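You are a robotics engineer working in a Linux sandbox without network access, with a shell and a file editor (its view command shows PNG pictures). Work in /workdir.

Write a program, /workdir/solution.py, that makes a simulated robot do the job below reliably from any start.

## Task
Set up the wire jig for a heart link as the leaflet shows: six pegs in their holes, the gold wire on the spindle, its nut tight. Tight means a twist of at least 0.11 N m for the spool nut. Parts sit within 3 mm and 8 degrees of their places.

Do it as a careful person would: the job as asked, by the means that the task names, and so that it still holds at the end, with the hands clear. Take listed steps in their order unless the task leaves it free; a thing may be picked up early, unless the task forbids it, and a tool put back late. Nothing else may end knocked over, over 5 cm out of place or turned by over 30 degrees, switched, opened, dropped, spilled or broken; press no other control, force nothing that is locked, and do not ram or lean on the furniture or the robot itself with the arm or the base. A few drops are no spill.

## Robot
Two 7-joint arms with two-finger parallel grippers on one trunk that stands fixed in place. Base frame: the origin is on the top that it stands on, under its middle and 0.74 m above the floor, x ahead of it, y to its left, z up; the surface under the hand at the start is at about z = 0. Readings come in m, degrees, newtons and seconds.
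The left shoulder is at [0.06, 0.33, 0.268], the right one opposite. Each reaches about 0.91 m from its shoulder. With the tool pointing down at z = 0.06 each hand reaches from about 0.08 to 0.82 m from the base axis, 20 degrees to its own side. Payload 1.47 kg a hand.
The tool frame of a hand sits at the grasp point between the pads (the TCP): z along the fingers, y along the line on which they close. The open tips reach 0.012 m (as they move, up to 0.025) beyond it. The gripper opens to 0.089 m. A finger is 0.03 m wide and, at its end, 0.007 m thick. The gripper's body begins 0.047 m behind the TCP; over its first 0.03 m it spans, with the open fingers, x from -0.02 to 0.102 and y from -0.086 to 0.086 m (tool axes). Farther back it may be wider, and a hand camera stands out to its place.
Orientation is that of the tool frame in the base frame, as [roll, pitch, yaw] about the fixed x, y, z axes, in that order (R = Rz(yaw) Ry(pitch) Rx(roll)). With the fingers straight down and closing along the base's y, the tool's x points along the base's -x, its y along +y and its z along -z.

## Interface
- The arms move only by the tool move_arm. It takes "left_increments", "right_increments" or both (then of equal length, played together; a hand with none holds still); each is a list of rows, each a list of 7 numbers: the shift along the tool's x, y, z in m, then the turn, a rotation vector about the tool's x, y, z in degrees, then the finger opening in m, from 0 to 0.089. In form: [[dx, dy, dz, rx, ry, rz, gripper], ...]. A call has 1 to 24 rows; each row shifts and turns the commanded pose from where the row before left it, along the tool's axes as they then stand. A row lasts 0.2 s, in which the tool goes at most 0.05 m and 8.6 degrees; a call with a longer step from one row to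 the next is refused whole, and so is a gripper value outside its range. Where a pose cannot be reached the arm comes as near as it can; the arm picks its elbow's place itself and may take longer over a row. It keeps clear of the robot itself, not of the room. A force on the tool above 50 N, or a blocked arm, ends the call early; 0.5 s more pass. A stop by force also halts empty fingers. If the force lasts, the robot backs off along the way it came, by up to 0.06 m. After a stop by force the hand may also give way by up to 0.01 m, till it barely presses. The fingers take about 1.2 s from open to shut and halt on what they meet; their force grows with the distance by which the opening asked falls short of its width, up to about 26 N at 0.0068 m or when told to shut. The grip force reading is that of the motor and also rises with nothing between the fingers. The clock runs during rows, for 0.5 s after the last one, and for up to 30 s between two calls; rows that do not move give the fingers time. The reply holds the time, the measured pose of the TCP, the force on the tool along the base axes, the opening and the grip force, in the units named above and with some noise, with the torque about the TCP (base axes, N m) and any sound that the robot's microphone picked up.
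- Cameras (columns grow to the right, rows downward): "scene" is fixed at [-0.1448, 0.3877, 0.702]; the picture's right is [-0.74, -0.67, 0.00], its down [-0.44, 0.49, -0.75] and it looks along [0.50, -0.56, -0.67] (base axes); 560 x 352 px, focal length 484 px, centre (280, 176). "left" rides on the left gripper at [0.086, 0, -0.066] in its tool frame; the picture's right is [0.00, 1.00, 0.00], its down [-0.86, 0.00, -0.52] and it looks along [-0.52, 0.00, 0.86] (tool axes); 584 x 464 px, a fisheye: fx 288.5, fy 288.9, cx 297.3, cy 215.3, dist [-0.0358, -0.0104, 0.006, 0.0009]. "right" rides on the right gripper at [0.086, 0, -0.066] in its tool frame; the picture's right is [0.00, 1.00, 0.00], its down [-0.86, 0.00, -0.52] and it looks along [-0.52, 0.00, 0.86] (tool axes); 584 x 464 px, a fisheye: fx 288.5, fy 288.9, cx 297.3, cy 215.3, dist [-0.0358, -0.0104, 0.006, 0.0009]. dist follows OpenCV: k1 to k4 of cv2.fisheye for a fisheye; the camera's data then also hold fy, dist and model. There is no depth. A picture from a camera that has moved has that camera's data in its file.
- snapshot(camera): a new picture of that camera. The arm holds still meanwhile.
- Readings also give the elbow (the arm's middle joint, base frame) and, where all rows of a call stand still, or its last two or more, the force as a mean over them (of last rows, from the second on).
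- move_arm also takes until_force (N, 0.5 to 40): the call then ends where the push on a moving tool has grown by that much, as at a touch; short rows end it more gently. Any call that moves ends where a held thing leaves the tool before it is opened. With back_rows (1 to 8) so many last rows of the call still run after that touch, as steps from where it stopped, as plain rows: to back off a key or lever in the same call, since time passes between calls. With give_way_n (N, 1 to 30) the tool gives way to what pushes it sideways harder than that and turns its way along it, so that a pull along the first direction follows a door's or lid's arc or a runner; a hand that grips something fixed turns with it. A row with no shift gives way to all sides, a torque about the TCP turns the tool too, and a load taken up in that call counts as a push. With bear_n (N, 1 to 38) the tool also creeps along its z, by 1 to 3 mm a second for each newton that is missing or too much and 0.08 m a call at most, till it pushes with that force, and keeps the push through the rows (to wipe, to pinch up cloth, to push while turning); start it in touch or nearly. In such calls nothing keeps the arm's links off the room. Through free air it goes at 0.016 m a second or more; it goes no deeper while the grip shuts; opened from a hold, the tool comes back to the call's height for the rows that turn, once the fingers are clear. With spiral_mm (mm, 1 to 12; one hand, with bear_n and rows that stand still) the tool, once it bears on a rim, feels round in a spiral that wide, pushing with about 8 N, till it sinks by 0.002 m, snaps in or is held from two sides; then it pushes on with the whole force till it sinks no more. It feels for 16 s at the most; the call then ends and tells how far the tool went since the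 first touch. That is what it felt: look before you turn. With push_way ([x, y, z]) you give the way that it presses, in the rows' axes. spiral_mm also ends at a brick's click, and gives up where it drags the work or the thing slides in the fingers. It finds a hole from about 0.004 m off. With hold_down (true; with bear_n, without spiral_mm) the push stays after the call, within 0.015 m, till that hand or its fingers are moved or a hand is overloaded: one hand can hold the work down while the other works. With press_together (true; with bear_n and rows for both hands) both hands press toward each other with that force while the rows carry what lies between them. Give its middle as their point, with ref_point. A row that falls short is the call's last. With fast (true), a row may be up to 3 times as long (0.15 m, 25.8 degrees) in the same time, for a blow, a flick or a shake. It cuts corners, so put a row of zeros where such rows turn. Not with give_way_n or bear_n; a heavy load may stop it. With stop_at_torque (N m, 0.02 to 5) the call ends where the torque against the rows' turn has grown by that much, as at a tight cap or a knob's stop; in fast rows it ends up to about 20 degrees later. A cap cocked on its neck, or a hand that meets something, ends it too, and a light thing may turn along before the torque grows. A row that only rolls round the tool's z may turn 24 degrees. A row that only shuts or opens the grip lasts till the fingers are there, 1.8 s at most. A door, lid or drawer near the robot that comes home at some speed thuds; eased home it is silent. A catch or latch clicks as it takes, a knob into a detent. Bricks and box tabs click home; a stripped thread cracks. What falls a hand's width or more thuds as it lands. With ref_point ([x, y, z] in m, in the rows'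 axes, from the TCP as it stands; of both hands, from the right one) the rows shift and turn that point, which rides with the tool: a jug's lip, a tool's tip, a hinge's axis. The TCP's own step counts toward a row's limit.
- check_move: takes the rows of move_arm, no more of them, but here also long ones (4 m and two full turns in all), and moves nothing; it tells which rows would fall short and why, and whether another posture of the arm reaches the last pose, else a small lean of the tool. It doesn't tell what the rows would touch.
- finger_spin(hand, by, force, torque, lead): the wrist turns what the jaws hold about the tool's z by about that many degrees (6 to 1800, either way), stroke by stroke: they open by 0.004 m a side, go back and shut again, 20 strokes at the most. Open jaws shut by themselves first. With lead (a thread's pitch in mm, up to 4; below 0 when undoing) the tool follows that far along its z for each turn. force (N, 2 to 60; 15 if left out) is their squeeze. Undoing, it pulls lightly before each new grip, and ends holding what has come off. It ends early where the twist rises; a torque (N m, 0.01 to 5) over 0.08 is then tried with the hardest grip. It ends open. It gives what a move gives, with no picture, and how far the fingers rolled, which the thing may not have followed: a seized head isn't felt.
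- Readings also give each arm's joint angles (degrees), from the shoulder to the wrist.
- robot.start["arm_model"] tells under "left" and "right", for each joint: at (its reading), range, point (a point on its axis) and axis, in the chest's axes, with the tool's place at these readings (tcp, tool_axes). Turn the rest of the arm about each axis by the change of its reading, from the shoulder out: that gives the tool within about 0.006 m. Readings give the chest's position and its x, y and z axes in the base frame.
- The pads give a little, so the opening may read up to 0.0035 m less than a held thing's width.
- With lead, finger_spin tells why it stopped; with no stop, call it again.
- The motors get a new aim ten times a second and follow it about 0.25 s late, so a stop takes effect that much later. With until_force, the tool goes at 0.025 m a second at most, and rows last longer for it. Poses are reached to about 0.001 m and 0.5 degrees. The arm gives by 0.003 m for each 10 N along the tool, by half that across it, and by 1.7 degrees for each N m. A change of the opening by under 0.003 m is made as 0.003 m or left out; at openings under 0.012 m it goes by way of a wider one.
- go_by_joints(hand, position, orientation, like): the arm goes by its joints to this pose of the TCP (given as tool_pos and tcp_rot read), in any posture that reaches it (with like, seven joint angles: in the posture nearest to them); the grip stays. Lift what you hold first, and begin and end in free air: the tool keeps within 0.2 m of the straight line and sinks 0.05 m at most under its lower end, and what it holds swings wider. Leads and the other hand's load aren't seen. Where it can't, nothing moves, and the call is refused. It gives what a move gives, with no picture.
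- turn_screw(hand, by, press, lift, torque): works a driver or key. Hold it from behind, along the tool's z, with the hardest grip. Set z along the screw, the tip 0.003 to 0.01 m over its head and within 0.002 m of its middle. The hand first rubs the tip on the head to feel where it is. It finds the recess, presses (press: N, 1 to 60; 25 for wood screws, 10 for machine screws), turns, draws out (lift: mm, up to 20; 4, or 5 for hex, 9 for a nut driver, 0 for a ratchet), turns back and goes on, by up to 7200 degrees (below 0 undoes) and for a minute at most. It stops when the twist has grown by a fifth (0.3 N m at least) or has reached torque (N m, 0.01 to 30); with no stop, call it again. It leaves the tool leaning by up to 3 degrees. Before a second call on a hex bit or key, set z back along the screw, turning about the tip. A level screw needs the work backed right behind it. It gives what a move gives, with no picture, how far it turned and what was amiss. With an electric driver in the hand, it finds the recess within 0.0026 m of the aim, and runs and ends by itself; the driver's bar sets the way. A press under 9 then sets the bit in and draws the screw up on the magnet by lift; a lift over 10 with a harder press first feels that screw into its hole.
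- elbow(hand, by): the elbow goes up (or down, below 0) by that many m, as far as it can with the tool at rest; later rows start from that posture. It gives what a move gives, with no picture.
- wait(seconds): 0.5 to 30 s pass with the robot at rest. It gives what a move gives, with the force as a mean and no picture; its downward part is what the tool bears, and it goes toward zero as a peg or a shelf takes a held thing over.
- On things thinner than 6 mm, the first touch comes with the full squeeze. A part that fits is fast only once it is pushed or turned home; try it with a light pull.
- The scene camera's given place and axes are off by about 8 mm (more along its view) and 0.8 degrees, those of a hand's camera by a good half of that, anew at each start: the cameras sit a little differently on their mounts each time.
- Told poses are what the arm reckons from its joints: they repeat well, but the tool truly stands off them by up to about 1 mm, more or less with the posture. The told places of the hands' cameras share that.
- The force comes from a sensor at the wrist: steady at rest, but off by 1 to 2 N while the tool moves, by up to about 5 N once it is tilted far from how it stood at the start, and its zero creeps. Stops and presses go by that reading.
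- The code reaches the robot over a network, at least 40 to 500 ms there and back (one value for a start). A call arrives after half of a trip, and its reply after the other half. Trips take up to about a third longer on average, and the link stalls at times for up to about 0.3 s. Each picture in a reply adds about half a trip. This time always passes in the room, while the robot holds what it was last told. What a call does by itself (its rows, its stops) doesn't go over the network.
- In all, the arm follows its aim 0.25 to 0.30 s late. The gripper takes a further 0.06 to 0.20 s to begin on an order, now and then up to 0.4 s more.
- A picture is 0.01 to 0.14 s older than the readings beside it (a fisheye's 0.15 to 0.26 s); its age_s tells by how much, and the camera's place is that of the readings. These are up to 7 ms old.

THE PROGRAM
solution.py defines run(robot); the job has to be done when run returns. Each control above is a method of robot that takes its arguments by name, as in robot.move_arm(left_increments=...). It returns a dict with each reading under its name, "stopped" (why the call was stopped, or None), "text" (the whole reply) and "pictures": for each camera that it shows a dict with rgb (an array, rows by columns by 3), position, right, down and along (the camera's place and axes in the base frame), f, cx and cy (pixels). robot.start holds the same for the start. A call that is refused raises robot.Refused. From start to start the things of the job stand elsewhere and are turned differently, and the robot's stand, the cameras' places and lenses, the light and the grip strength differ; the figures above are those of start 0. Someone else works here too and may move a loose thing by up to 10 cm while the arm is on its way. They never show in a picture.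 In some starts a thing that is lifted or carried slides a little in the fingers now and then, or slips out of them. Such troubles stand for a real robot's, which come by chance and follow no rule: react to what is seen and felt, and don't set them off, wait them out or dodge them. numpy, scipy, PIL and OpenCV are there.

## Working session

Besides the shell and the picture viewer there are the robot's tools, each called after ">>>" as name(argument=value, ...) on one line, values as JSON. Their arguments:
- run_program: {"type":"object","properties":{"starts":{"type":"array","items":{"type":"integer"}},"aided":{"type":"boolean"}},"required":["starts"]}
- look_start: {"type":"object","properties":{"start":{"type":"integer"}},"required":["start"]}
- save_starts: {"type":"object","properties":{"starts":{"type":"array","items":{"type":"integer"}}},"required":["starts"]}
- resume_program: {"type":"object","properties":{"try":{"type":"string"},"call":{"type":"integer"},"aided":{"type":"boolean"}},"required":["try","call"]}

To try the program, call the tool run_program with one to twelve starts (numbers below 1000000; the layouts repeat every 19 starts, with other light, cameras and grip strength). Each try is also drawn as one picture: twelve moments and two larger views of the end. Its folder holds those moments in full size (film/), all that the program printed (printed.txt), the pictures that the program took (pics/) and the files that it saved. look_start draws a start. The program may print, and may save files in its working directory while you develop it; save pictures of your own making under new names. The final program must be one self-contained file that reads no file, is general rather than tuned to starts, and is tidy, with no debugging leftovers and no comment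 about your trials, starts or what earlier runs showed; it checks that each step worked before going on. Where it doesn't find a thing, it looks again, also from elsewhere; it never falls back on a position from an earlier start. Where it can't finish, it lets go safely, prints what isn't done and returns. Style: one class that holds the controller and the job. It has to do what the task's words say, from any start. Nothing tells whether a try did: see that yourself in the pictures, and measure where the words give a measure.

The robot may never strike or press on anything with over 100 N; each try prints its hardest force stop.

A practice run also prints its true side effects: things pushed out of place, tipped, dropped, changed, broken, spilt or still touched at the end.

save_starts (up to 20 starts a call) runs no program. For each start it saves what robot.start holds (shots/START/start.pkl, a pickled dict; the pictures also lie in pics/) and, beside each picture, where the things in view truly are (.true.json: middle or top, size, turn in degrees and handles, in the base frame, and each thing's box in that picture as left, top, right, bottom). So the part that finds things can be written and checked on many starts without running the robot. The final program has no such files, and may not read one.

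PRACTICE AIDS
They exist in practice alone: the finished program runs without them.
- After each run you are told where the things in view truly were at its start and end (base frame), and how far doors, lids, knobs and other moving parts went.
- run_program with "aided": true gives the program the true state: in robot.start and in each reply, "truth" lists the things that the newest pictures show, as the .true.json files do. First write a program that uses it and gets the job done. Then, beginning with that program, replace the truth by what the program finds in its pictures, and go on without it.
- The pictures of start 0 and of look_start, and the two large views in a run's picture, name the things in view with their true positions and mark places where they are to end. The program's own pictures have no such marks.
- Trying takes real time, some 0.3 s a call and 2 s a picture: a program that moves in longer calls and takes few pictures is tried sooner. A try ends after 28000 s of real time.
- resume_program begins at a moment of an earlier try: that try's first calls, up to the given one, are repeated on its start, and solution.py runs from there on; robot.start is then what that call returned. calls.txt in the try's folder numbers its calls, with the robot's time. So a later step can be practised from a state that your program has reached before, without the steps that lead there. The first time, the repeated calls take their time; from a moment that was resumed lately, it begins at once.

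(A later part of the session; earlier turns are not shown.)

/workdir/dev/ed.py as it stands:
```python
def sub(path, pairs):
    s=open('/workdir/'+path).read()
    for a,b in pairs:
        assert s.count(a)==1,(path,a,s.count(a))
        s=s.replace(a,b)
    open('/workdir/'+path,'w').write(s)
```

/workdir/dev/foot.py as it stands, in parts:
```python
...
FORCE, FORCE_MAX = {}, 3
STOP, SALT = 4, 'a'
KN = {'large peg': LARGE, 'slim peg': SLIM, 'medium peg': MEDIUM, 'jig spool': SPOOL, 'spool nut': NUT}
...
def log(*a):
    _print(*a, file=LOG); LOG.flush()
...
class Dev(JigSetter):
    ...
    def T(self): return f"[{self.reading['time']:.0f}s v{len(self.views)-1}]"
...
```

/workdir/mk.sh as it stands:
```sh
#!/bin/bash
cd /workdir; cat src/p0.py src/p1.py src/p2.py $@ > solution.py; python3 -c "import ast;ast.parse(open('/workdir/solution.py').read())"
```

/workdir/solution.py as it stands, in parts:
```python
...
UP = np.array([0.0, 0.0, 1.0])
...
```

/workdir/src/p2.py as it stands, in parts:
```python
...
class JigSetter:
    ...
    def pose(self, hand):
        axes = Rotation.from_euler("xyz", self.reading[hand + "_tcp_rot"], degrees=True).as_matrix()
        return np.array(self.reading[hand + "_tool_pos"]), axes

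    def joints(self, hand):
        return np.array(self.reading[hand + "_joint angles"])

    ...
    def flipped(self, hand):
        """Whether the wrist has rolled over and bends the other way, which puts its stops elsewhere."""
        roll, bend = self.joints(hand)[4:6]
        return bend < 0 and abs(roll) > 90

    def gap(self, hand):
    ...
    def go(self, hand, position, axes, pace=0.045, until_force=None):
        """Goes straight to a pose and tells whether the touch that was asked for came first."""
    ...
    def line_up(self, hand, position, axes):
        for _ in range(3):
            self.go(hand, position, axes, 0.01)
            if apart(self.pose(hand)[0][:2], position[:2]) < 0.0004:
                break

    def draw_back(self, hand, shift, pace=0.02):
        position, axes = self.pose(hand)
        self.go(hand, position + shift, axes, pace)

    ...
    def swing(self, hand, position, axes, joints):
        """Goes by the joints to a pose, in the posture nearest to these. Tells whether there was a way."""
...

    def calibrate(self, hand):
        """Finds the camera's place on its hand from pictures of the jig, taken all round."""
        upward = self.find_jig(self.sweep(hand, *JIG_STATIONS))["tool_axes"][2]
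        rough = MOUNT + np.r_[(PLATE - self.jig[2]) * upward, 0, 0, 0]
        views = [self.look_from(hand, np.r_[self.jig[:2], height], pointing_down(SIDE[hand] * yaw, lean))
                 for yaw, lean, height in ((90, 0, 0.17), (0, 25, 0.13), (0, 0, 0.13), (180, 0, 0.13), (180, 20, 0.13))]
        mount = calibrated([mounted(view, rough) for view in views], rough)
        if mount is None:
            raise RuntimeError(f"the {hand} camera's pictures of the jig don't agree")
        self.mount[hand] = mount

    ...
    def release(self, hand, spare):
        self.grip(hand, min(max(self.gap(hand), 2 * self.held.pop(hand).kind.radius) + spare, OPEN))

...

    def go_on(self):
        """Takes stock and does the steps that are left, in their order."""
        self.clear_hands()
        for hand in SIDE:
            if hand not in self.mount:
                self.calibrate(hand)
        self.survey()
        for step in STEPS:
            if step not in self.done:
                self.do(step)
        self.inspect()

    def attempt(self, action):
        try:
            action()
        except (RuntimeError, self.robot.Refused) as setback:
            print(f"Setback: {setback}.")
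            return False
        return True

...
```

>>> resume_program(try="032_start216", call=171)

```text
start 216: the program ran to its end; ended at 309 s after 13 calls; force stops 0; side effects: wj lobe1 is still touched; picture: runs/039_start216/film.png
truly, at the start (base frame, m): large peg middle [0.392, 0.151, 0.022], turned -90.0 degrees; large peg middle [0.273, 0.24, 0.02], turned 91.0 degrees; slim peg middle [0.32, 0.265, 0.03], turned -90.0 degrees; slim peg middle [0.24, 0.32, 0.03], turned -90.0 degrees; medium peg middle [0.373, 0.368, 0.025], turned 70.0 degrees; medium peg middle [0.273, 0.353, 0.025], turned 123.0 degrees; jig spool middle [0.287, -0.15, 0.029], turned 71.0 degrees; spool nut middle [0.166, -0.234, 0.017], turned 120.0 degrees; leaflet middle [0.57, 0.02, 0.133], turned -90.0 degrees; wire jig middle [0.285, 0.02, 0.049], turned -90.0 degrees; work board middle [0.3, 0.02, 0.011], turned -90.0 degrees
truly, at the end (base frame, m): large peg middle [0.299, 0.038, 0.04], turned -165.0 degrees; large peg middle [0.33, 0.434, 0.226], turned -83.0 degrees; slim peg middle [0.32, 0.265, 0.03], turned -90.0 degrees; slim peg middle [0.24, 0.32, 0.03], turned -90.0 degrees; medium peg middle [0.373, 0.368, 0.025], turned 70.0 degrees; medium peg middle [0.273, 0.353, 0.025], turned 123.0 degrees; jig spool middle [0.287, -0.15, 0.029], turned 71.0 degrees; spool nut middle [0.166, -0.234, 0.017], turned 120.0 degrees; teal t-shirt middle [0.137, -0.77, 0.022], its own corners (two of the hem, then the upper outer ends) [[0.086, -0.793, 0.003], [0.141, -0.764, 0.002], [0.169, -0.832, 0.001], [0.093, -0.655, 0.002]], the middle of its top edge [0.182, -0.735, 0.002], 22% lying open
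start [0.329 0.128 0.118] [-82.1, -82.3, 77.0, 131.8, -104.5, -94.6, 175.5] 289.7 None 0.0216
True
swing False [0.329 0.441 0.25 ] [-130.2, -10.5, 88.5, 117.1, -157.6, -75.2, 39.5] 293.9 None 0.0216
swing True [0.27  0.105 0.272] [9.3, -31.9, 0.8, 149.8, -129.0, -50.4, 11.8] 297.6 None 0.0216
swing True [0.34  0.086 0.304] [9.8, -31.7, -0.1, 150.0, -114.5, -38.0, -2.7] 298.7 None 0.0216
swing True [0.407 0.096 0.334] [9.8, -31.9, 0.1, 150.1, -100.2, -25.2, -16.8] 299.8 None 0.0216
swing True [0.462 0.13  0.353] [9.0, -31.6, 0.5, 149.3, -88.3, -13.4, -28.1] 300.9 None 0.0216
swing True [0.498 0.178 0.356] [9.4, -31.8, 0.6, 149.8, -72.6, -0.2, -43.3] 302.0 None 0.0216
swing True [0.511 0.232 0.341] [9.8, -31.8, 0.2, 149.8, -58.1, 12.5, -57.5] 303.1 None 0.0216
swing True [0.5   0.277 0.309] [10.0, -31.9, 0.0, 149.9, -44.0, 24.9, -71.3] 304.2 None 0.0216
swing True [0.467 0.303 0.269] [10.4, -32.1, -0.2, 150.2, -30.2, 37.3, -84.9] 305.3 None 0.0216
swing True [0.417 0.305 0.23 ] [10.9, -32.1, -0.8, 150.2, -16.3, 49.7, -98.6] 306.4 None 0.0216
swing True [0.358 0.281 0.205] [11.0, -32.0, -0.7, 150.0, -1.8, 62.4, -112.3] 307.5 None 0.0216
swing True [0.33 0.44 0.25] [-29.0, -30.2, -2.6, 140.8, 11.7, 77.7, -124.3] 309.1 None 0.0216
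parked [0.33 0.44 0.25] [-29.0, -30.2, -2.6, 140.8, 11.7, 77.7, -124.3] 309.1 None 0.0216
```

```bash
cd /workdir && python3 - <<'EOF'
import sys; sys.path.insert(0,'dev')
from ed import sub
sub('src/p2.py', [
('''    def go_on(self):
''','''    def let_go(self):
        """Lowers what is still held onto whatever lies below, and opens the fingers."""
        for hand in list(self.held):
            position, axes = self.pose(hand)
            self.go(hand, position * (1, 1, 0), axes, 0.01, until_force=3)
            self.release(hand, 0.012)
            self.draw_back(hand, 0.06 * UP)

    def go_on(self):
'''),
('''        for _ in range(3):
            if self.attempt(self.clear_hands):
                break
''','''        if not any(self.attempt(self.clear_hands) for _ in range(3)):
            self.attempt(self.let_go)
'''),
])
sub('dev/foot.py', [("STOP, SALT = 4, 'a'","STOP, SALT = 9, 'a'"),
('''    def calibrate(self, hand):
''','''    def swing(self, hand, *a):
        q = self.joints(hand); r = super().swing(hand, *a)
        if not r: log(self.T(), '   swing refused', hand, q)
        return r
    def flipped(self, hand):
        r = super().flipped(hand)
        if r: log(self.T(), '   flipped', hand, self.joints(hand))
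        return r
    def calibrate(self, hand):
''')])
EOF
./mk.sh; awk 'length>120' solution.py; cp solution.py dev/final_b.py; ./mk.sh dev/foot.py
```

```text
(no output)
```

>>> run_program(starts=[216,221,222,223,224,225,226,227,235,233,240,245])

```text
start 216: the program ran to its end; ended at 907 s after 515 calls; force stops 0; side effects: none; picture: runs/040_start216/film.png
truly, at the start (base frame, m): large peg middle [0.392, 0.151, 0.022], turned -90.0 degrees; large peg middle [0.273, 0.24, 0.02], turned 91.0 degrees; slim peg middle [0.32, 0.265, 0.03], turned -90.0 degrees; slim peg middle [0.24, 0.32, 0.03], turned -90.0 degrees; medium peg middle [0.373, 0.368, 0.025], turned 70.0 degrees; medium peg middle [0.273, 0.353, 0.025], turned 123.0 degrees; jig spool middle [0.287, -0.15, 0.029], turned 71.0 degrees; spool nut middle [0.166, -0.234, 0.017], turned 120.0 degrees; leaflet middle [0.57, 0.02, 0.133], turned -90.0 degrees; wire jig middle [0.285, 0.02, 0.049], turned -90.0 degrees; work board middle [0.3, 0.02, 0.011], turned -90.0 degrees
truly, at the end (base frame, m): large peg middle [0.298, 0.038, 0.04], turned -166.0 degrees; large peg middle [0.299, 0.065, 0.04], turned -84.0 degrees; slim peg middle [0.271, 0.065, 0.046], turned -61.0 degrees; slim peg middle [0.271, 0.037, 0.046], turned 90.0 degrees; medium peg middle [0.243, 0.051, 0.043], turned 175.0 degrees; medium peg middle [0.327, 0.051, 0.043], turned 48.0 degrees; jig spool middle [0.285, -0.043, 0.057], turned 56.0 degrees; spool nut middle [0.284, -0.043, 0.085], turned 63.0 degrees; teal t-shirt middle [0.137, -0.77, 0.022], its own corners (two of the hem, then the upper outer ends) [[0.086, -0.793, 0.003], [0.141, -0.764, 0.002], [0.169, -0.832,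 0.001], [0.093, -0.655, 0.002]], the middle of its top edge [0.182, -0.735, 0.002], 22% lying open
- out of reach.
The jig is set up and its nut is tight.
time 906.8 views 90 cpu 115

start 221: the program ran to its end; ended at 811 s after 437 calls; force stops 0; side effects: none; picture: runs/040_start221/film.png
truly, at the start (base frame, m): large peg middle [0.416, -0.094, 0.022], turned 167.0 degrees; large peg middle [0.361, 0.113, 0.022], turned -45.0 degrees; slim peg middle [0.32, 0.165, 0.03], turned -90.0 degrees; slim peg middle [0.24, 0.22, 0.03], turned -90.0 degrees; medium peg middle [0.348, 0.279, 0.025], turned -43.0 degrees; medium peg middle [0.296, 0.231, 0.025], turned 92.0 degrees; jig spool middle [0.275, -0.229, 0.029], turned -161.0 degrees; spool nut middle [0.184, -0.29, 0.017], turned 87.0 degrees; leaflet middle [0.57, -0.08, 0.133], turned -90.0 degrees; wire jig middle [0.285, -0.08, 0.049], turned -90.0 degrees; work board middle [0.3, -0.08, 0.011], turned -90.0 degrees
truly, at the end (base frame, m): large peg middle [0.299, -0.063, 0.04], turned -163.0 degrees; large peg middle [0.299, -0.034, 0.04], turned -31.0 degrees; slim peg middle [0.271, -0.034, 0.046], turned -46.0 degrees; slim peg middle [0.271, -0.063, 0.046], turned 105.0 degrees; medium peg middle [0.243, -0.048, 0.043], turned 62.0 degrees; medium peg middle [0.327, -0.049, 0.043], turned 33.0 degrees; jig spool middle [0.285, -0.142, 0.057], turned -132.0 degrees; spool nut middle [0.285, -0.142, 0.085], turned 80.0 degrees; wire jig middle [0.285, -0.08, 0.049], turned -90.0 degrees; work board middle [0.3, -0.08, 0.011], turned -90.0 degrees
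The jig is set up and its nut is tight.
time 811.3 views 77 cpu 88

start 222: the program ran to its end; ended at 879 s after 434 calls; force stops 0; side effects: none; picture: runs/040_start222/film.png
truly, at the start (base frame, m): large peg middle [0.304, 0.1, 0.022], turned -42.0 degrees; large peg middle [0.364, 0.187, 0.022], turned -118.0 degrees; slim peg middle [0.32, 0.215, 0.03], turned -90.0 degrees; slim peg middle [0.24, 0.27, 0.03], turned -90.0 degrees; medium peg middle [0.416, 0.229, 0.025], turned 142.0 degrees; medium peg middle [0.296, 0.299, 0.025], turned -14.0 degrees; jig spool middle [0.234, -0.202, 0.029], turned 59.0 degrees; spool nut middle [0.24, -0.319, 0.017], turned -167.0 degrees; leaflet middle [0.57, -0.03, 0.133], turned -90.0 degrees; wire jig middle [0.285, -0.03, 0.049], turned -90.0 degrees; work board middle [0.3, -0.03, 0.011], turned -90.0 degrees
truly, at the end (base frame, m): large peg middle [0.299, -0.012, 0.04], turned -132.0 degrees; large peg middle [0.299, 0.016, 0.04], turned -102.0 degrees; slim peg middle [0.271, 0.016, 0.046], turned -16.0 degrees; slim peg middle [0.271, -0.013, 0.046], turned 105.0 degrees; medium peg middle [0.327, 0.002, 0.043], turned 66.0 degrees; medium peg middle [0.243, 0.001, 0.043], turned 121.0 degrees; jig spool middle [0.285, -0.092, 0.057], turned 104.0 degrees; spool nut middle [0.285, -0.093, 0.085], turned 92.0 degrees
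The jig is set up and its nut is tight.
time 879.3 views 78 cpu 91

start 223: the program ran to its end; ended at 955 s after 441 calls; force stops 0; side effects: none; picture: runs/040_start223/film.png
truly, at the start (base frame, m): large peg middle [0.277, 0.068, 0.022], turned -175.0 degrees; large peg middle [0.452, 0.025, 0.022], turned -54.0 degrees; slim peg middle [0.37, 0.165, 0.03], turned -90.0 degrees; slim peg middle [0.29, 0.22, 0.03], turned -90.0 degrees; medium peg middle [0.402, 0.218, 0.025], turned 46.0 degrees; medium peg middle [0.454, 0.228, 0.025], turned -73.0 degrees; jig spool middle [0.383, -0.243, 0.029], turned -151.0 degrees; spool nut middle [0.187, -0.36, 0.009], turned 28.0 degrees; leaflet middle [0.62, -0.08, 0.133], turned -90.0 degrees; wire jig middle [0.335, -0.08, 0.049], turned -90.0 degrees; work board middle [0.35, -0.08, 0.011], turned -90.0 degrees
truly, at the end (base frame, m): large peg middle [0.349, -0.062, 0.04], turned 110.0 degrees; large peg middle [0.349, -0.034, 0.04], turned -54.0 degrees; slim peg middle [0.321, -0.034, 0.046], turned -46.0 degrees; slim peg middle [0.321, -0.062, 0.046], turned 58.0 degrees; medium peg middle [0.293, -0.048, 0.043], turned 154.0 degrees; medium peg middle [0.377, -0.048, 0.043], turned -149.0 degrees; jig spool middle [0.334, -0.142, 0.057], turned -166.0 degrees; spool nut middle [0.335, -0.142, 0.085], turned -42.0 degrees; wire jig middle [0.335, -0.08, 0.049], turned -90.0 degrees; work board middle [0.35, -0.08, 0.011], turned -90.0 degrees
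The jig is set up and its nut is tight.
time 954.6 views 78 cpu 89

start 224: the program ran to its end; ended at 918 s after 444 calls; force stops 0; side effects: none; picture: runs/040_start224/film.png
truly, at the start (base frame, m): large peg middle [0.303, -0.224, 0.022], turned 50.0 degrees; large peg middle [0.399, -0.071, 0.022], turned 43.0 degrees; slim peg middle [0.32, 0.165, 0.03], turned -90.0 degrees; slim peg middle [0.24, 0.22, 0.03], turned -90.0 degrees; medium peg middle [0.401, 0.234, 0.025], turned 167.0 degrees; medium peg middle [0.352, 0.182, 0.025], turned 27.0 degrees; jig spool middle [0.37, -0.268, 0.029], turned -105.0 degrees; spool nut middle [0.235, -0.334, 0.017], turned 30.0 degrees; leaflet middle [0.57, -0.08, 0.133], turned -90.0 degrees; wire jig middle [0.285, -0.08, 0.049], turned -90.0 degrees; work board middle [0.3, -0.08, 0.011], turned -90.0 degrees
truly, at the end (base frame, m): large peg middle [0.299, -0.062, 0.04], turned 80.0 degrees; large peg middle [0.299, -0.034, 0.04], turned -153.0 degrees; slim peg middle [0.271, -0.034, 0.046], turned -30.0 degrees; slim peg middle [0.271, -0.062, 0.046], turned 91.0 degrees; medium peg middle [0.327, -0.048, 0.043], turned 92.0 degrees; medium peg middle [0.243, -0.048, 0.043], turned 131.0 degrees; jig spool middle [0.285, -0.142, 0.057], turned -121.0 degrees; spool nut middle [0.284, -0.142, 0.085], turned 17.0 degrees; wire jig middle [0.285, -0.08, 0.049], turned -90.0 degrees; work board middle [0.3, -0.08, 0.011], turned -90.0 degrees
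The jig is set up and its nut is tight.
time 917.7 views 78 cpu 94

start 225: the program ran to its end; ended at 768 s after 453 calls; force stops 0; side effects: none; picture: runs/040_start225/film.png
truly, at the start (base frame, m): large peg middle [0.239, 0.095, 0.022], turned 167.0 degrees; large peg middle [0.259, -0.159, 0.022], turned -153.0 degrees; slim peg middle [0.32, 0.215, 0.03], turned -90.0 degrees; slim peg middle [0.24, 0.27, 0.03], turned -90.0 degrees; medium peg middle [0.268, 0.284, 0.025], turned -122.0 degrees; medium peg middle [0.29, 0.343, 0.025], turned -133.0 degrees; jig spool middle [0.349, -0.189, 0.029], turned -96.0 degrees; spool nut middle [0.237, -0.252, 0.017], turned 32.0 degrees; leaflet middle [0.566, -0.03, 0.133], turned -91.0 degrees; wire jig middle [0.285, -0.03, 0.049], turned -90.0 degrees; work board middle [0.3, -0.03, 0.011], turned -90.0 degrees
truly, at the end (base frame, m): large peg middle [0.298, -0.012, 0.04], turned 87.0 degrees; large peg middle [0.299, 0.016, 0.04], turned -170.0 degrees; slim peg middle [0.271, 0.016, 0.046], turned -45.0 degrees; slim peg middle [0.271, -0.012, 0.046], turned 104.0 degrees; medium peg middle [0.327, 0.002, 0.043], turned -167.0 degrees; medium peg middle [0.243, 0.002, 0.043], turned 14.0 degrees; jig spool middle [0.285, -0.092, 0.057], turned -112.0 degrees; spool nut middle [0.284, -0.092, 0.085], turned 16.0 degrees
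The jig is set up and its nut is tight.
time 767.8 views 78 cpu 86

start 226: the program ran to its end; ended at 902 s after 495 calls; force stops 0; side effects: none; picture: runs/040_start226/film.png
truly, at the start (base frame, m): large peg middle [0.364, -0.221, 0.022], turned -94.0 degrees; large peg middle [0.456, 0.1, 0.022], turned -85.0 degrees; slim peg middle [0.37, 0.165, 0.03], turned -90.0 degrees; slim peg middle [0.29, 0.22, 0.03], turned -90.0 degrees; medium peg middle [0.4, 0.287, 0.025], turned 32.0 degrees; medium peg middle [0.314, 0.309, 0.025], turned -95.0 degrees; jig spool middle [0.442, -0.302, 0.029], turned 5.0 degrees; spool nut middle [0.192, -0.315, 0.012], turned -63.0 degrees; leaflet middle [0.62, -0.08, 0.133], turned -90.0 degrees; wire jig middle [0.335, -0.08, 0.049], turned -90.0 degrees; work board middle [0.35, -0.08, 0.011], turned -90.0 degrees
truly, at the end (base frame, m): large peg middle [0.349, -0.062, 0.04], turned -64.0 degrees; large peg middle [0.349, -0.034, 0.04], turned -71.0 degrees; slim peg middle [0.321, -0.062, 0.046], turned 60.0 degrees; slim peg middle [0.321, -0.034, 0.046], turned -30.0 degrees; medium peg middle [0.377, -0.048, 0.043], turned -42.0 degrees; medium peg middle [0.293, -0.048, 0.043], turned 10.0 degrees; jig spool middle [0.335, -0.142, 0.057], turned -10.0 degrees; spool nut middle [0.335, -0.142, 0.085], turned 32.0 degrees; wire jig middle [0.335, -0.08, 0.049], turned -90.0 degrees; work board middle [0.35, -0.08, 0.011], turned -90.0 degrees
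The jig is set up and its nut is tight.
time 901.9 views 86 cpu 146

start 227: the program ran to its end; ended at 719 s after 411 calls; force stops 0; side effects: none; picture: runs/040_start227/film.png
truly, at the start (base frame, m): large peg middle [0.422, -0.048, 0.022], turned -2.0 degrees; large peg middle [0.422, 0.086, 0.022], turned -23.0 degrees; slim peg middle [0.37, 0.115, 0.03], turned -90.0 degrees; slim peg middle [0.29, 0.17, 0.03], turned -90.0 degrees; medium peg middle [0.305, 0.254, 0.025], turned 154.0 degrees; medium peg middle [0.466, 0.099, 0.025], turned -2.0 degrees; jig spool middle [0.386, -0.29, 0.029], turned 33.0 degrees; spool nut middle [0.29, -0.384, 0.017], turned 119.0 degrees; wire jig middle [0.335, -0.13, 0.049], turned -90.0 degrees; work board middle [0.35, -0.13, 0.011], turned -90.0 degrees; leaflet middle [0.619, -0.135, 0.133], turned -89.0 degrees
truly, at the end (base frame, m): large peg middle [0.349, -0.112, 0.04], turned 117.0 degrees; large peg middle [0.349, -0.084, 0.04], turned -9.0 degrees; slim peg middle [0.32, -0.112, 0.046], turned 44.0 degrees; slim peg middle [0.321, -0.084, 0.046], turned -46.0 degrees; medium peg middle [0.293, -0.098, 0.043], turned -102.0 degrees; medium peg middle [0.377, -0.099, 0.043], turned -93.0 degrees; jig spool middle [0.334, -0.192, 0.057], turned 15.0 degrees; spool nut middle [0.334, -0.192, 0.085], turned 107.0 degrees; wire jig middle [0.335, -0.13, 0.049], turned -90.0 degrees; work board middle [0.35, -0.13, 0.011], turned -90.0 degrees; leaflet middle [0.619, -0.135, 0.133], turned -89.0 degrees
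The jig is set up and its nut is tight.
time 719.0 views 75 cpu 86

start 235: the program ran to its end; ended at 914 s after 468 calls; force stops 0; side effects: none; picture: runs/040_start235/film.png
truly, at the start (base frame, m): large peg middle [0.392, 0.151, 0.022], turned -90.0 degrees; large peg middle [0.273, 0.24, 0.02], turned 91.0 degrees; slim peg middle [0.32, 0.265, 0.03], turned -90.0 degrees; slim peg middle [0.24, 0.32, 0.03], turned -90.0 degrees; medium peg middle [0.373, 0.368, 0.025], turned 70.0 degrees; medium peg middle [0.273, 0.353, 0.025], turned 123.0 degrees; jig spool middle [0.287, -0.15, 0.029], turned 71.0 degrees; spool nut middle [0.166, -0.234, 0.017], turned 120.0 degrees; leaflet middle [0.57, 0.02, 0.133], turned -90.0 degrees; wire jig middle [0.285, 0.02, 0.049], turned -90.0 degrees; work board middle [0.3, 0.02, 0.011], turned -90.0 degrees
truly, at the end (base frame, m): large peg middle [0.299, 0.038, 0.04], turned -165.0 degrees; large peg middle [0.299, 0.066, 0.04], turned 97.0 degrees; slim peg middle [0.271, 0.066, 0.046], turned -75.0 degrees; slim peg middle [0.271, 0.038, 0.046], turned 90.0 degrees; medium peg middle [0.243, 0.052, 0.043], turned 175.0 degrees; medium peg middle [0.327, 0.052, 0.043], turned 47.0 degrees; jig spool middle [0.286, -0.042, 0.057], turned 56.0 degrees; spool nut middle [0.285, -0.042, 0.085], turned 99.0 degrees; teal t-shirt middle [0.137, -0.77, 0.022], its own corners (two of the hem, then the upper outer ends) [[0.087, -0.793, 0.003], [0.141, -0.764, 0.002], [0.17, -0.832, 0.001], [0.093, -0.655, 0.002]], the middle of its top edge [0.182, -0.735, 0.002], 22% lying open
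The jig is set up and its nut is tight.
time 913.9 views 80 cpu 90

start 233: the program ran to its end; ended at 831 s after 459 calls; force stops 0; side effects: none; picture: runs/040_start233/film.png
truly, at the start (base frame, m): large peg middle [0.397, 0.059, 0.022], turned -51.0 degrees; large peg middle [0.449, -0.069, 0.022], turned -33.0 degrees; slim peg middle [0.37, 0.165, 0.03], turned -90.0 degrees; slim peg middle [0.29, 0.22, 0.03], turned -90.0 degrees; medium peg middle [0.313, 0.164, 0.025], turned -11.0 degrees; medium peg middle [0.427, 0.148, 0.025], turned 124.0 degrees; jig spool middle [0.463, -0.18, 0.029], turned 103.0 degrees; spool nut middle [0.192, -0.325, 0.012], turned -59.0 degrees; leaflet middle [0.615, -0.101, 0.133], turned -90.0 degrees; wire jig middle [0.335, -0.08, 0.049], turned -90.0 degrees; work board middle [0.35, -0.08, 0.011], turned -90.0 degrees
truly, at the end (base frame, m): large peg middle [0.349, -0.062, 0.04], turned -141.0 degrees; large peg middle [0.349, -0.034, 0.04], turned -32.0 degrees; slim peg middle [0.321, -0.062, 0.046], turned 60.0 degrees; slim peg middle [0.321, -0.034, 0.046], turned -30.0 degrees; medium peg middle [0.293, -0.048, 0.043], turned 94.0 degrees; medium peg middle [0.377, -0.048, 0.043], turned 34.0 degrees; jig spool middle [0.335, -0.142, 0.057], turned 88.0 degrees; spool nut middle [0.335, -0.142, 0.085], turned 32.0 degrees; wire jig middle [0.335, -0.08, 0.049], turned -90.0 degrees; work board middle [0.35, -0.08, 0.011], turned -90.0 degrees
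The jig is set up and its nut is tight.
time 830.6 views 80 cpu 97

start 240: the program ran to its end; ended at 1056 s after 620 calls; force stops 0; side effects: none; picture: runs/040_start240/film.png
truly, at the start (base frame, m): large peg middle [0.416, -0.094, 0.022], turned 167.0 degrees; large peg middle [0.361, 0.113, 0.022], turned -45.0 degrees; slim peg middle [0.32, 0.165, 0.03], turned -90.0 degrees; slim peg middle [0.24, 0.22, 0.03], turned -90.0 degrees; medium peg middle [0.348, 0.279, 0.025], turned -43.0 degrees; medium peg middle [0.296, 0.231, 0.025], turned 92.0 degrees; jig spool middle [0.275, -0.229, 0.029], turned -161.0 degrees; spool nut middle [0.184, -0.29, 0.017], turned 87.0 degrees; leaflet middle [0.57, -0.08, 0.133], turned -90.0 degrees; wire jig middle [0.285, -0.08, 0.049], turned -90.0 degrees; work board middle [0.3, -0.08, 0.011], turned -90.0 degrees
truly, at the end (base frame, m): large peg middle [0.299, -0.034, 0.04], turned -27.0 degrees; large peg middle [0.299, -0.062, 0.04], turned -135.0 degrees; slim peg middle [0.271, -0.034, 0.046], turned -45.0 degrees; slim peg middle [0.27, -0.062, 0.046], turned 105.0 degrees; medium peg middle [0.243, -0.048, 0.043], turned -9.0 degrees; medium peg middle [0.327, -0.048, 0.043], turned 32.0 degrees; jig spool middle [0.285, -0.141, 0.057], turned -132.0 degrees; spool nut middle [0.285, -0.142, 0.085], turned 73.0 degrees; wire jig middle [0.285, -0.08, 0.049], turned -90.0 degrees; work board middle [0.3, -0.08, 0.011], turned -90.0 degrees
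- left the tool
- left the tool
The jig is set up and its nut is tight.
time 1055.7 views 106 cpu 137

start 245: the program ran to its end; ended at 912 s after 451 calls; force stops 0; side effects: none; picture: runs/040_start245/film.png
truly, at the start (base frame, m): large peg middle [0.364, -0.221, 0.022], turned -94.0 degrees; large peg middle [0.456, 0.1, 0.022], turned -85.0 degrees; slim peg middle [0.37, 0.165, 0.03], turned -90.0 degrees; slim peg middle [0.29, 0.22, 0.03], turned -90.0 degrees; medium peg middle [0.4, 0.287, 0.025], turned 32.0 degrees; medium peg middle [0.314, 0.309, 0.025], turned -95.0 degrees; jig spool middle [0.442, -0.302, 0.029], turned 5.0 degrees; spool nut middle [0.192, -0.315, 0.012], turned -63.0 degrees; leaflet middle [0.62, -0.08, 0.133], turned -90.0 degrees; wire jig middle [0.335, -0.08, 0.049], turned -90.0 degrees; work board middle [0.35, -0.08, 0.011], turned -90.0 degrees
truly, at the end (base frame, m): large peg middle [0.349, -0.034, 0.04], turned 71.0 degrees; large peg middle [0.349, -0.062, 0.04], turned -175.0 degrees; slim peg middle [0.321, -0.062, 0.046], turned 45.0 degrees; medium peg middle [0.377, -0.048, 0.043], turned -43.0 degrees; medium peg middle [0.293, -0.048, 0.043], turned 10.0 degrees; jig spool middle [0.335, -0.143, 0.057], turned -11.0 degrees; spool nut middle [0.335, -0.142, 0.085], turned 30.0 degrees; wire jig middle [0.335, -0.08, 0.049], turned -90.0 degrees; work board middle [0.35, -0.08, 0.011], turned -90.0 degrees
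The jig is set up and its nut is tight.
time 912.0 views 79 cpu 93
```

```bash
cd /workdir; grep -h -E "SETBACK|swing refused|flipped|short|make_room|put_down" runs/040_start*/log.txt /dev/null -H | cut -c1-260; echo; grep -n -A25 "STEP 1" runs/040_start216/log.txt | cut -c1-220 | head -60
```

```text
runs/040_start216/log.txt:[255s v30]   put_down large peg [394.5 270.   27.4] t0 no 0
runs/040_start216/log.txt:[261s v30]    short left [394.7 286.6 121.8] [-146.0, 31.5, 128.0, 171.1, -79.5, 5.9, 41.6] n: row 17 (row 17: the arm would meet the robot's body; short by 0.005 m and 7.0 degrees)
runs/040_start216/log.txt:[354s v42]    short left [312.3 199.7 127.6] [-120.6, 53.9, 135.6, 173.3, -50.9, 43.0, 29.9] n: row 10 (row 10: the arm would meet the robot's body; short by 0.009 m and 4.0 degrees)
runs/040_start216/log.txt:[354s v42] SETBACK the left arm fell short: out of reach do/do/fetch/pick_up/close_look/look_down_on/look_from/travel/go
runs/040_start216/log.txt:[670s v79]   put_down spool nut [ 305.2 -225.5   16.9] t0 no 0
runs/040_start221/log.txt:[578s v66]   put_down spool nut [ 334.6 -254.8   16.9] t0 no 0
runs/040_start222/log.txt:[627s v67]   put_down spool nut [ 319.9 -270.2   16.7] t0 no 0
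runs/040_start223/log.txt:[702s v67]   put_down spool nut [ 334.4 -390.1   17.8] t10 no 0
runs/040_start224/log.txt:[674s v67]   put_down spool nut [ 320.  -389.8   16.9] t0 no 0
runs/040_start225/log.txt:[541s v67]   put_down spool nut [ 320.5 -254.6   17.4] t0 no 0
runs/040_start226/log.txt:[624s v73]   put_down spool nut [ 380.2 -284.3   23.5] t90 no 0
runs/040_start233/log.txt:[556s v67]   put_down spool nut [ 380.1 -360.1   24. ] t90 no 0
runs/040_start235/log.txt:[281s v30]   put_down large peg [395.4 209.7  27.7] t0 no 0
runs/040_start235/log.txt:[673s v69]   put_down spool nut [ 305.4 -224.8   16.7] t0 no 0
runs/040_start240/log.txt:[387s v48] SETBACK the left arm fell short: stopped in row 9 (left hand): the held thing left the tool; the commanded pose is now the measured one do/do/seat/bring/travel/go
runs/040_start240/log.txt:[497s v61] SETBACK the right arm fell short: stopped in row 5 (right hand): the held thing left the tool; the commanded pose is now the measured one do/do/fetch/put_down/put_down/travel/go
runs/040_start240/log.txt:[832s v95]   put_down spool nut [ 335.  -255.1   16.8] t0 no 0
runs/040_start245/log.txt:[626s v66]   put_down spool nut [ 380.6 -314.6   23.1] t90 no 0

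21:[205s v27] STEP 1 large peg
22-[211s v28]   plan large peg [278.  240.2  20. ] t90  -> move left rho 201 lean -30 gap 38   cpu 2.2
23-[222s v29]   plan large peg [277.9 240.5  20.1] t90  -> move left rho 202 lean -30 gap 38   cpu 1.7
24-[236s v30]   close left large peg [277.9 240.5  20.2] t90  gap 21.6 local [ 2.3 -0.3 20.4]
25-[255s v30]   put_down large peg [394.5 270.   27.4] t0 no 0
26-[261s v30]    short left [394.7 286.6 121.8] [-146.0, 31.5, 128.0, 171.1, -79.5, 5.9, 41.6] n: row 17 (row 17: the arm would meet the robot's body; short by 0.005 m and 7.0 degrees)
27-[266s v31]   plan large peg [394.4 270.   27. ] t0  -> seat left rho 85 lean 0 gap 38   cpu 0.5
28-[271s v32]   plan large peg [394.5 269.9  27. ] t0  -> seat left rho 85 lean 0 gap 38   cpu 0.4
29-[282s v33]   close left large peg [394.4 270.   27. ] t0  gap 22.1 local [ 0.1 -0.1 21.8]
30-[288s v34]   in_hand d [-0.4  0.   0. ] ang -0.1 cr 1.09 foot 79.0 
31-[292s v35]   in_hand d [-0.   0.   0.3] ang -0.1 cr 1.21 foot 42.7 
32-[298s v35]    stop left [299.   65.8  66.9] [0.4, -0.1, 0.2] stopped in row 7 (left hand): the force on the tool changed by as much | 
33-[302s v36]   shows 1  True [ 0.3 -0.3 -0.2] t 1 cr 1.34
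34-[302s v36] STEP 2 slim peg
35-[307s v37]   plan slim peg [239.7 320.   35. ] t0  -> seat left rho 46 lean 20 gap 24   cpu 0.3
36-[314s v38]   plan slim peg [239.6 319.9  35. ] t0  -> seat left rho 46 lean 20 gap 24   cpu 0.3
37-[324s v39]   close left slim peg [239.5 319.9  35. ] t0  gap 8.0 local [-1.5 -0.6 27.2]
38-[336s v40]   in_hand d [-0.2  0.  -0.1] ang 20.1 cr 1.23 foot 71.5 
39-[341s v41]   in_hand d [-0.4 -0.  -0.1] ang 20.1 cr 1.20 foot 43.5 
40-[346s v41]    stop left [265.6  32.3  76.9] [-0.2, -0.2, 0.1] stopped in row 7 (left hand): the force on the tool changed by as much | 
41-[351s v42]   shows 2  True [-0.1 -0.3 -0.2] t 1 cr 1.51
42-[351s v42] STEP 3 slim peg
43-[354s v42]    short left [312.3 199.7 127.6] [-120.6, 53.9, 135.6, 173.3, -50.9, 43.0, 29.9] n: row 10 (row 10: the arm would meet the robot's body; short by 0.009 m and 4.0 degrees)
44-[354s v42] SETBACK the left arm fell short: out of reach do/do/fetch/pick_up/close_look/look_down_on/look_from/travel/go
45-[415s v52] survey 10 views cpu 22 done [0, 1, 2] jig [284.8  52.   37.1   0.2] 
46-      spool [ 287.2 -150.1   28.5] t0 
```

View /workdir/runs/040_start245/film.png

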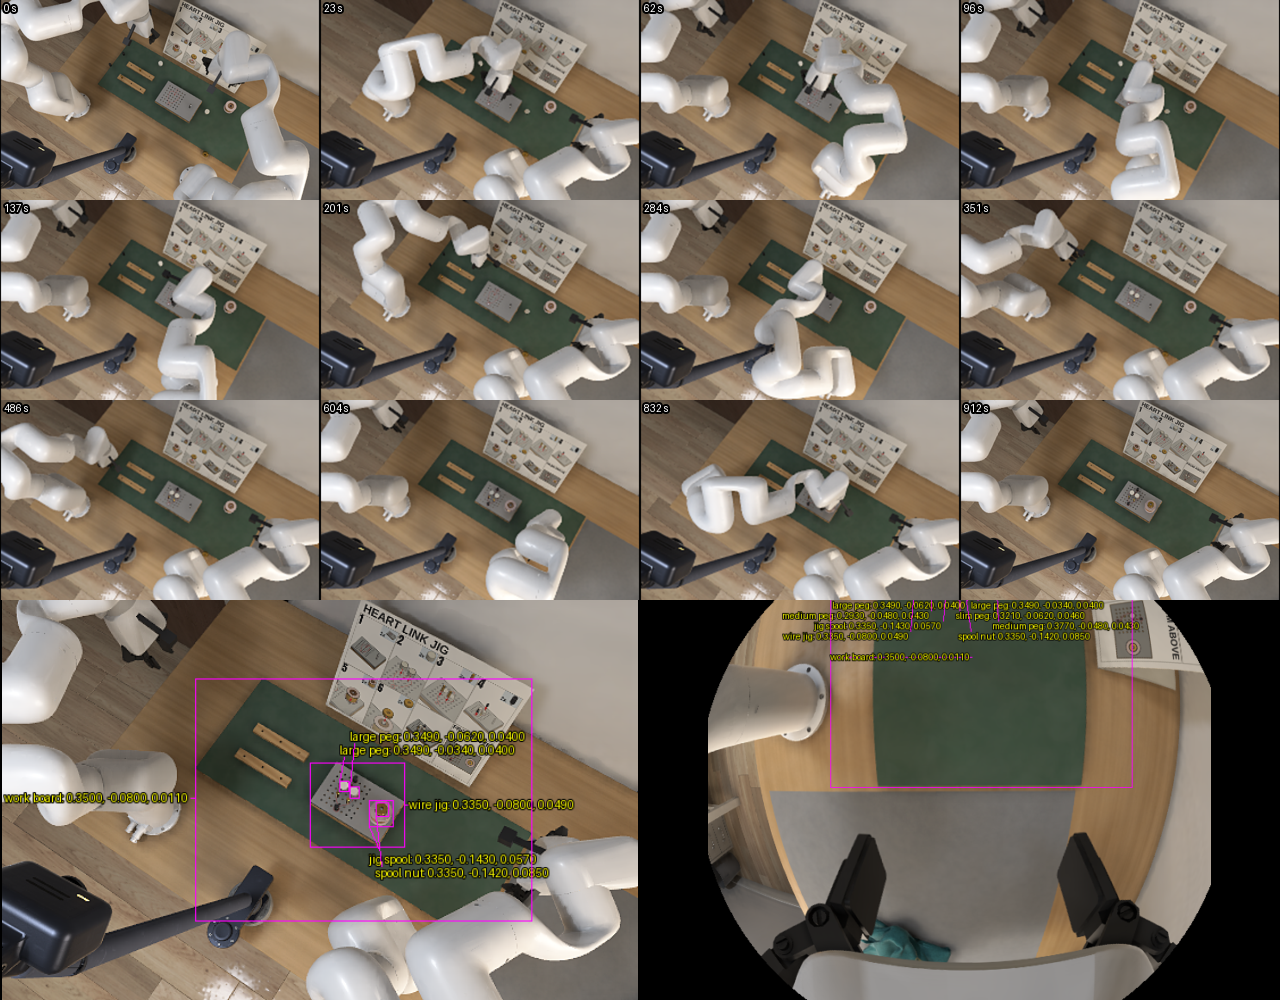

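```bash
cd /workdir && cat > dev/ends.py <<'EOF'
import sys,glob,cv2,numpy as np,os
ims=[]
for d in sorted(glob.glob(f'/workdir/runs/{sys.argv[1]}_start*')):
    p=sorted(glob.glob(d+'/pics/*.png'),key=lambda p:int(os.path.basename(p).split('_')[0]))[-2]
    im=cv2.imread(p)[0:300,110:500].copy(); cv2.putText(im,d.split('start')[1],(5,20),0,.6,(255,255,0),2); ims.append(im)
while len(ims)%4: ims.append(ims[0]*0)
cv2.imwrite('/workdir/a.png',np.vstack([np.hstack(ims[i:i+4]) for i in range(0,len(ims),4)]))
EOF
python3 dev/ends.py 040
```

```text
(no output)
```

View /workdir/a.png

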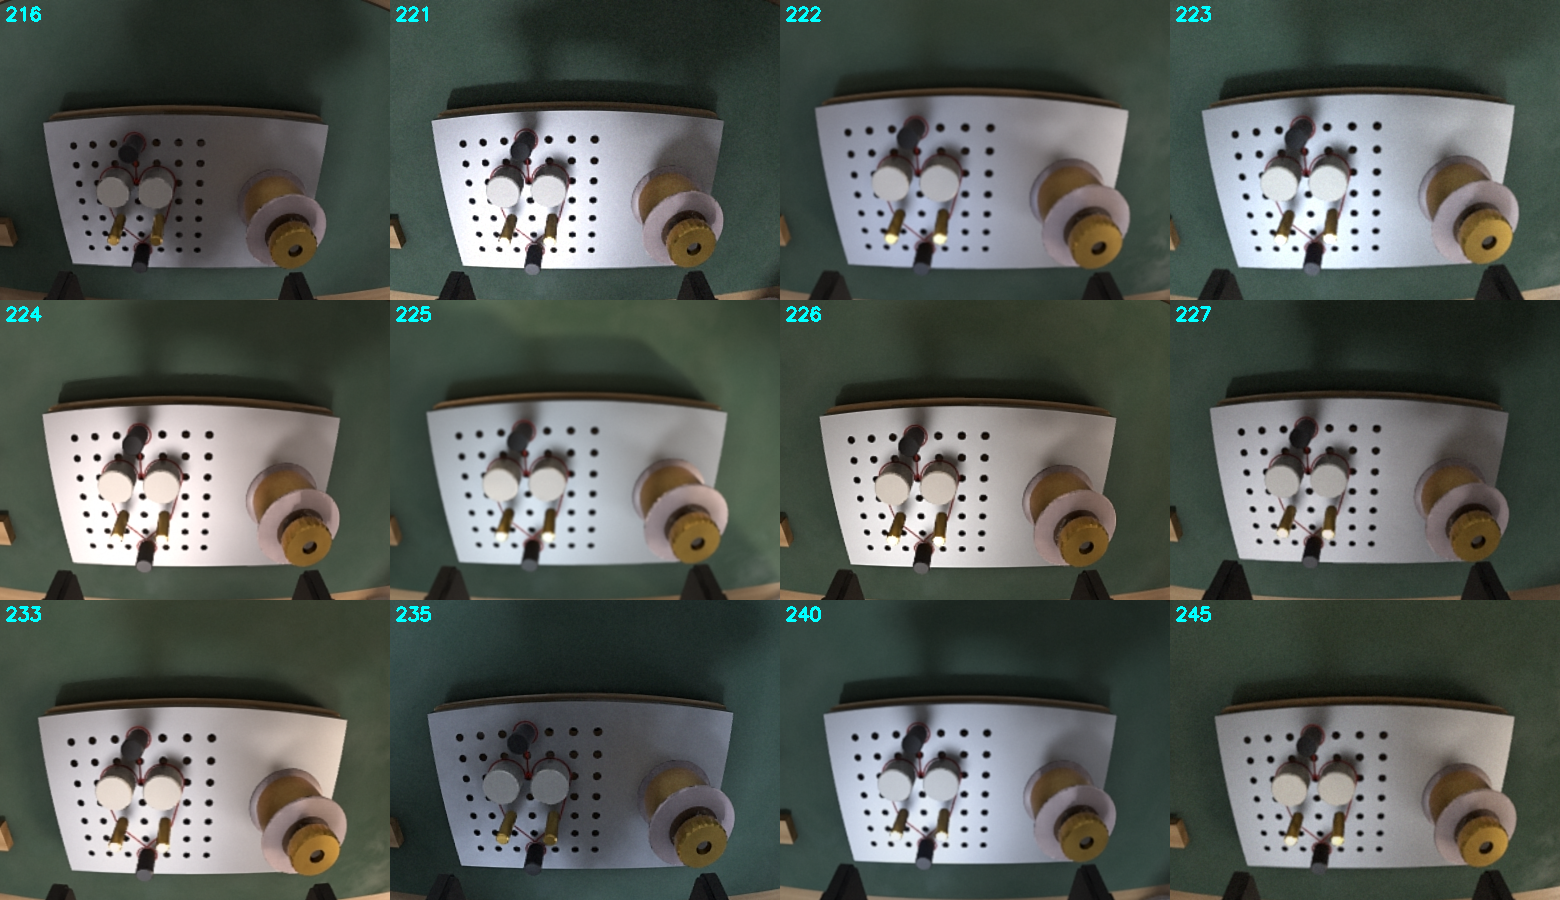

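```bash
cd /workdir && python3 - <<'EOF'
import sys; sys.path.insert(0,'dev')
from ed import sub
sub('src/p2.py', [
('''        """Whether the wrist has rolled over and bends the other way, which puts its stops elsewhere."""
        roll, bend = self.joints(hand)[4:6]
        return bend < 0 and abs(roll) > 90
''','''        """Whether the upper arm or the wrist has rolled over, which puts the arm's stops elsewhere."""
        upper_roll, _, wrist_roll, wrist_bend = self.joints(hand)[2:6]
        return abs(upper_roll) > 100 or abs(wrist_roll) > 90 and wrist_bend < 0
'''),
])
EOF
./mk.sh; awk 'length>120' solution.py; cp solution.py dev/final_b.py; ./mk.sh dev/foot.py
```

```text
(no output)
```

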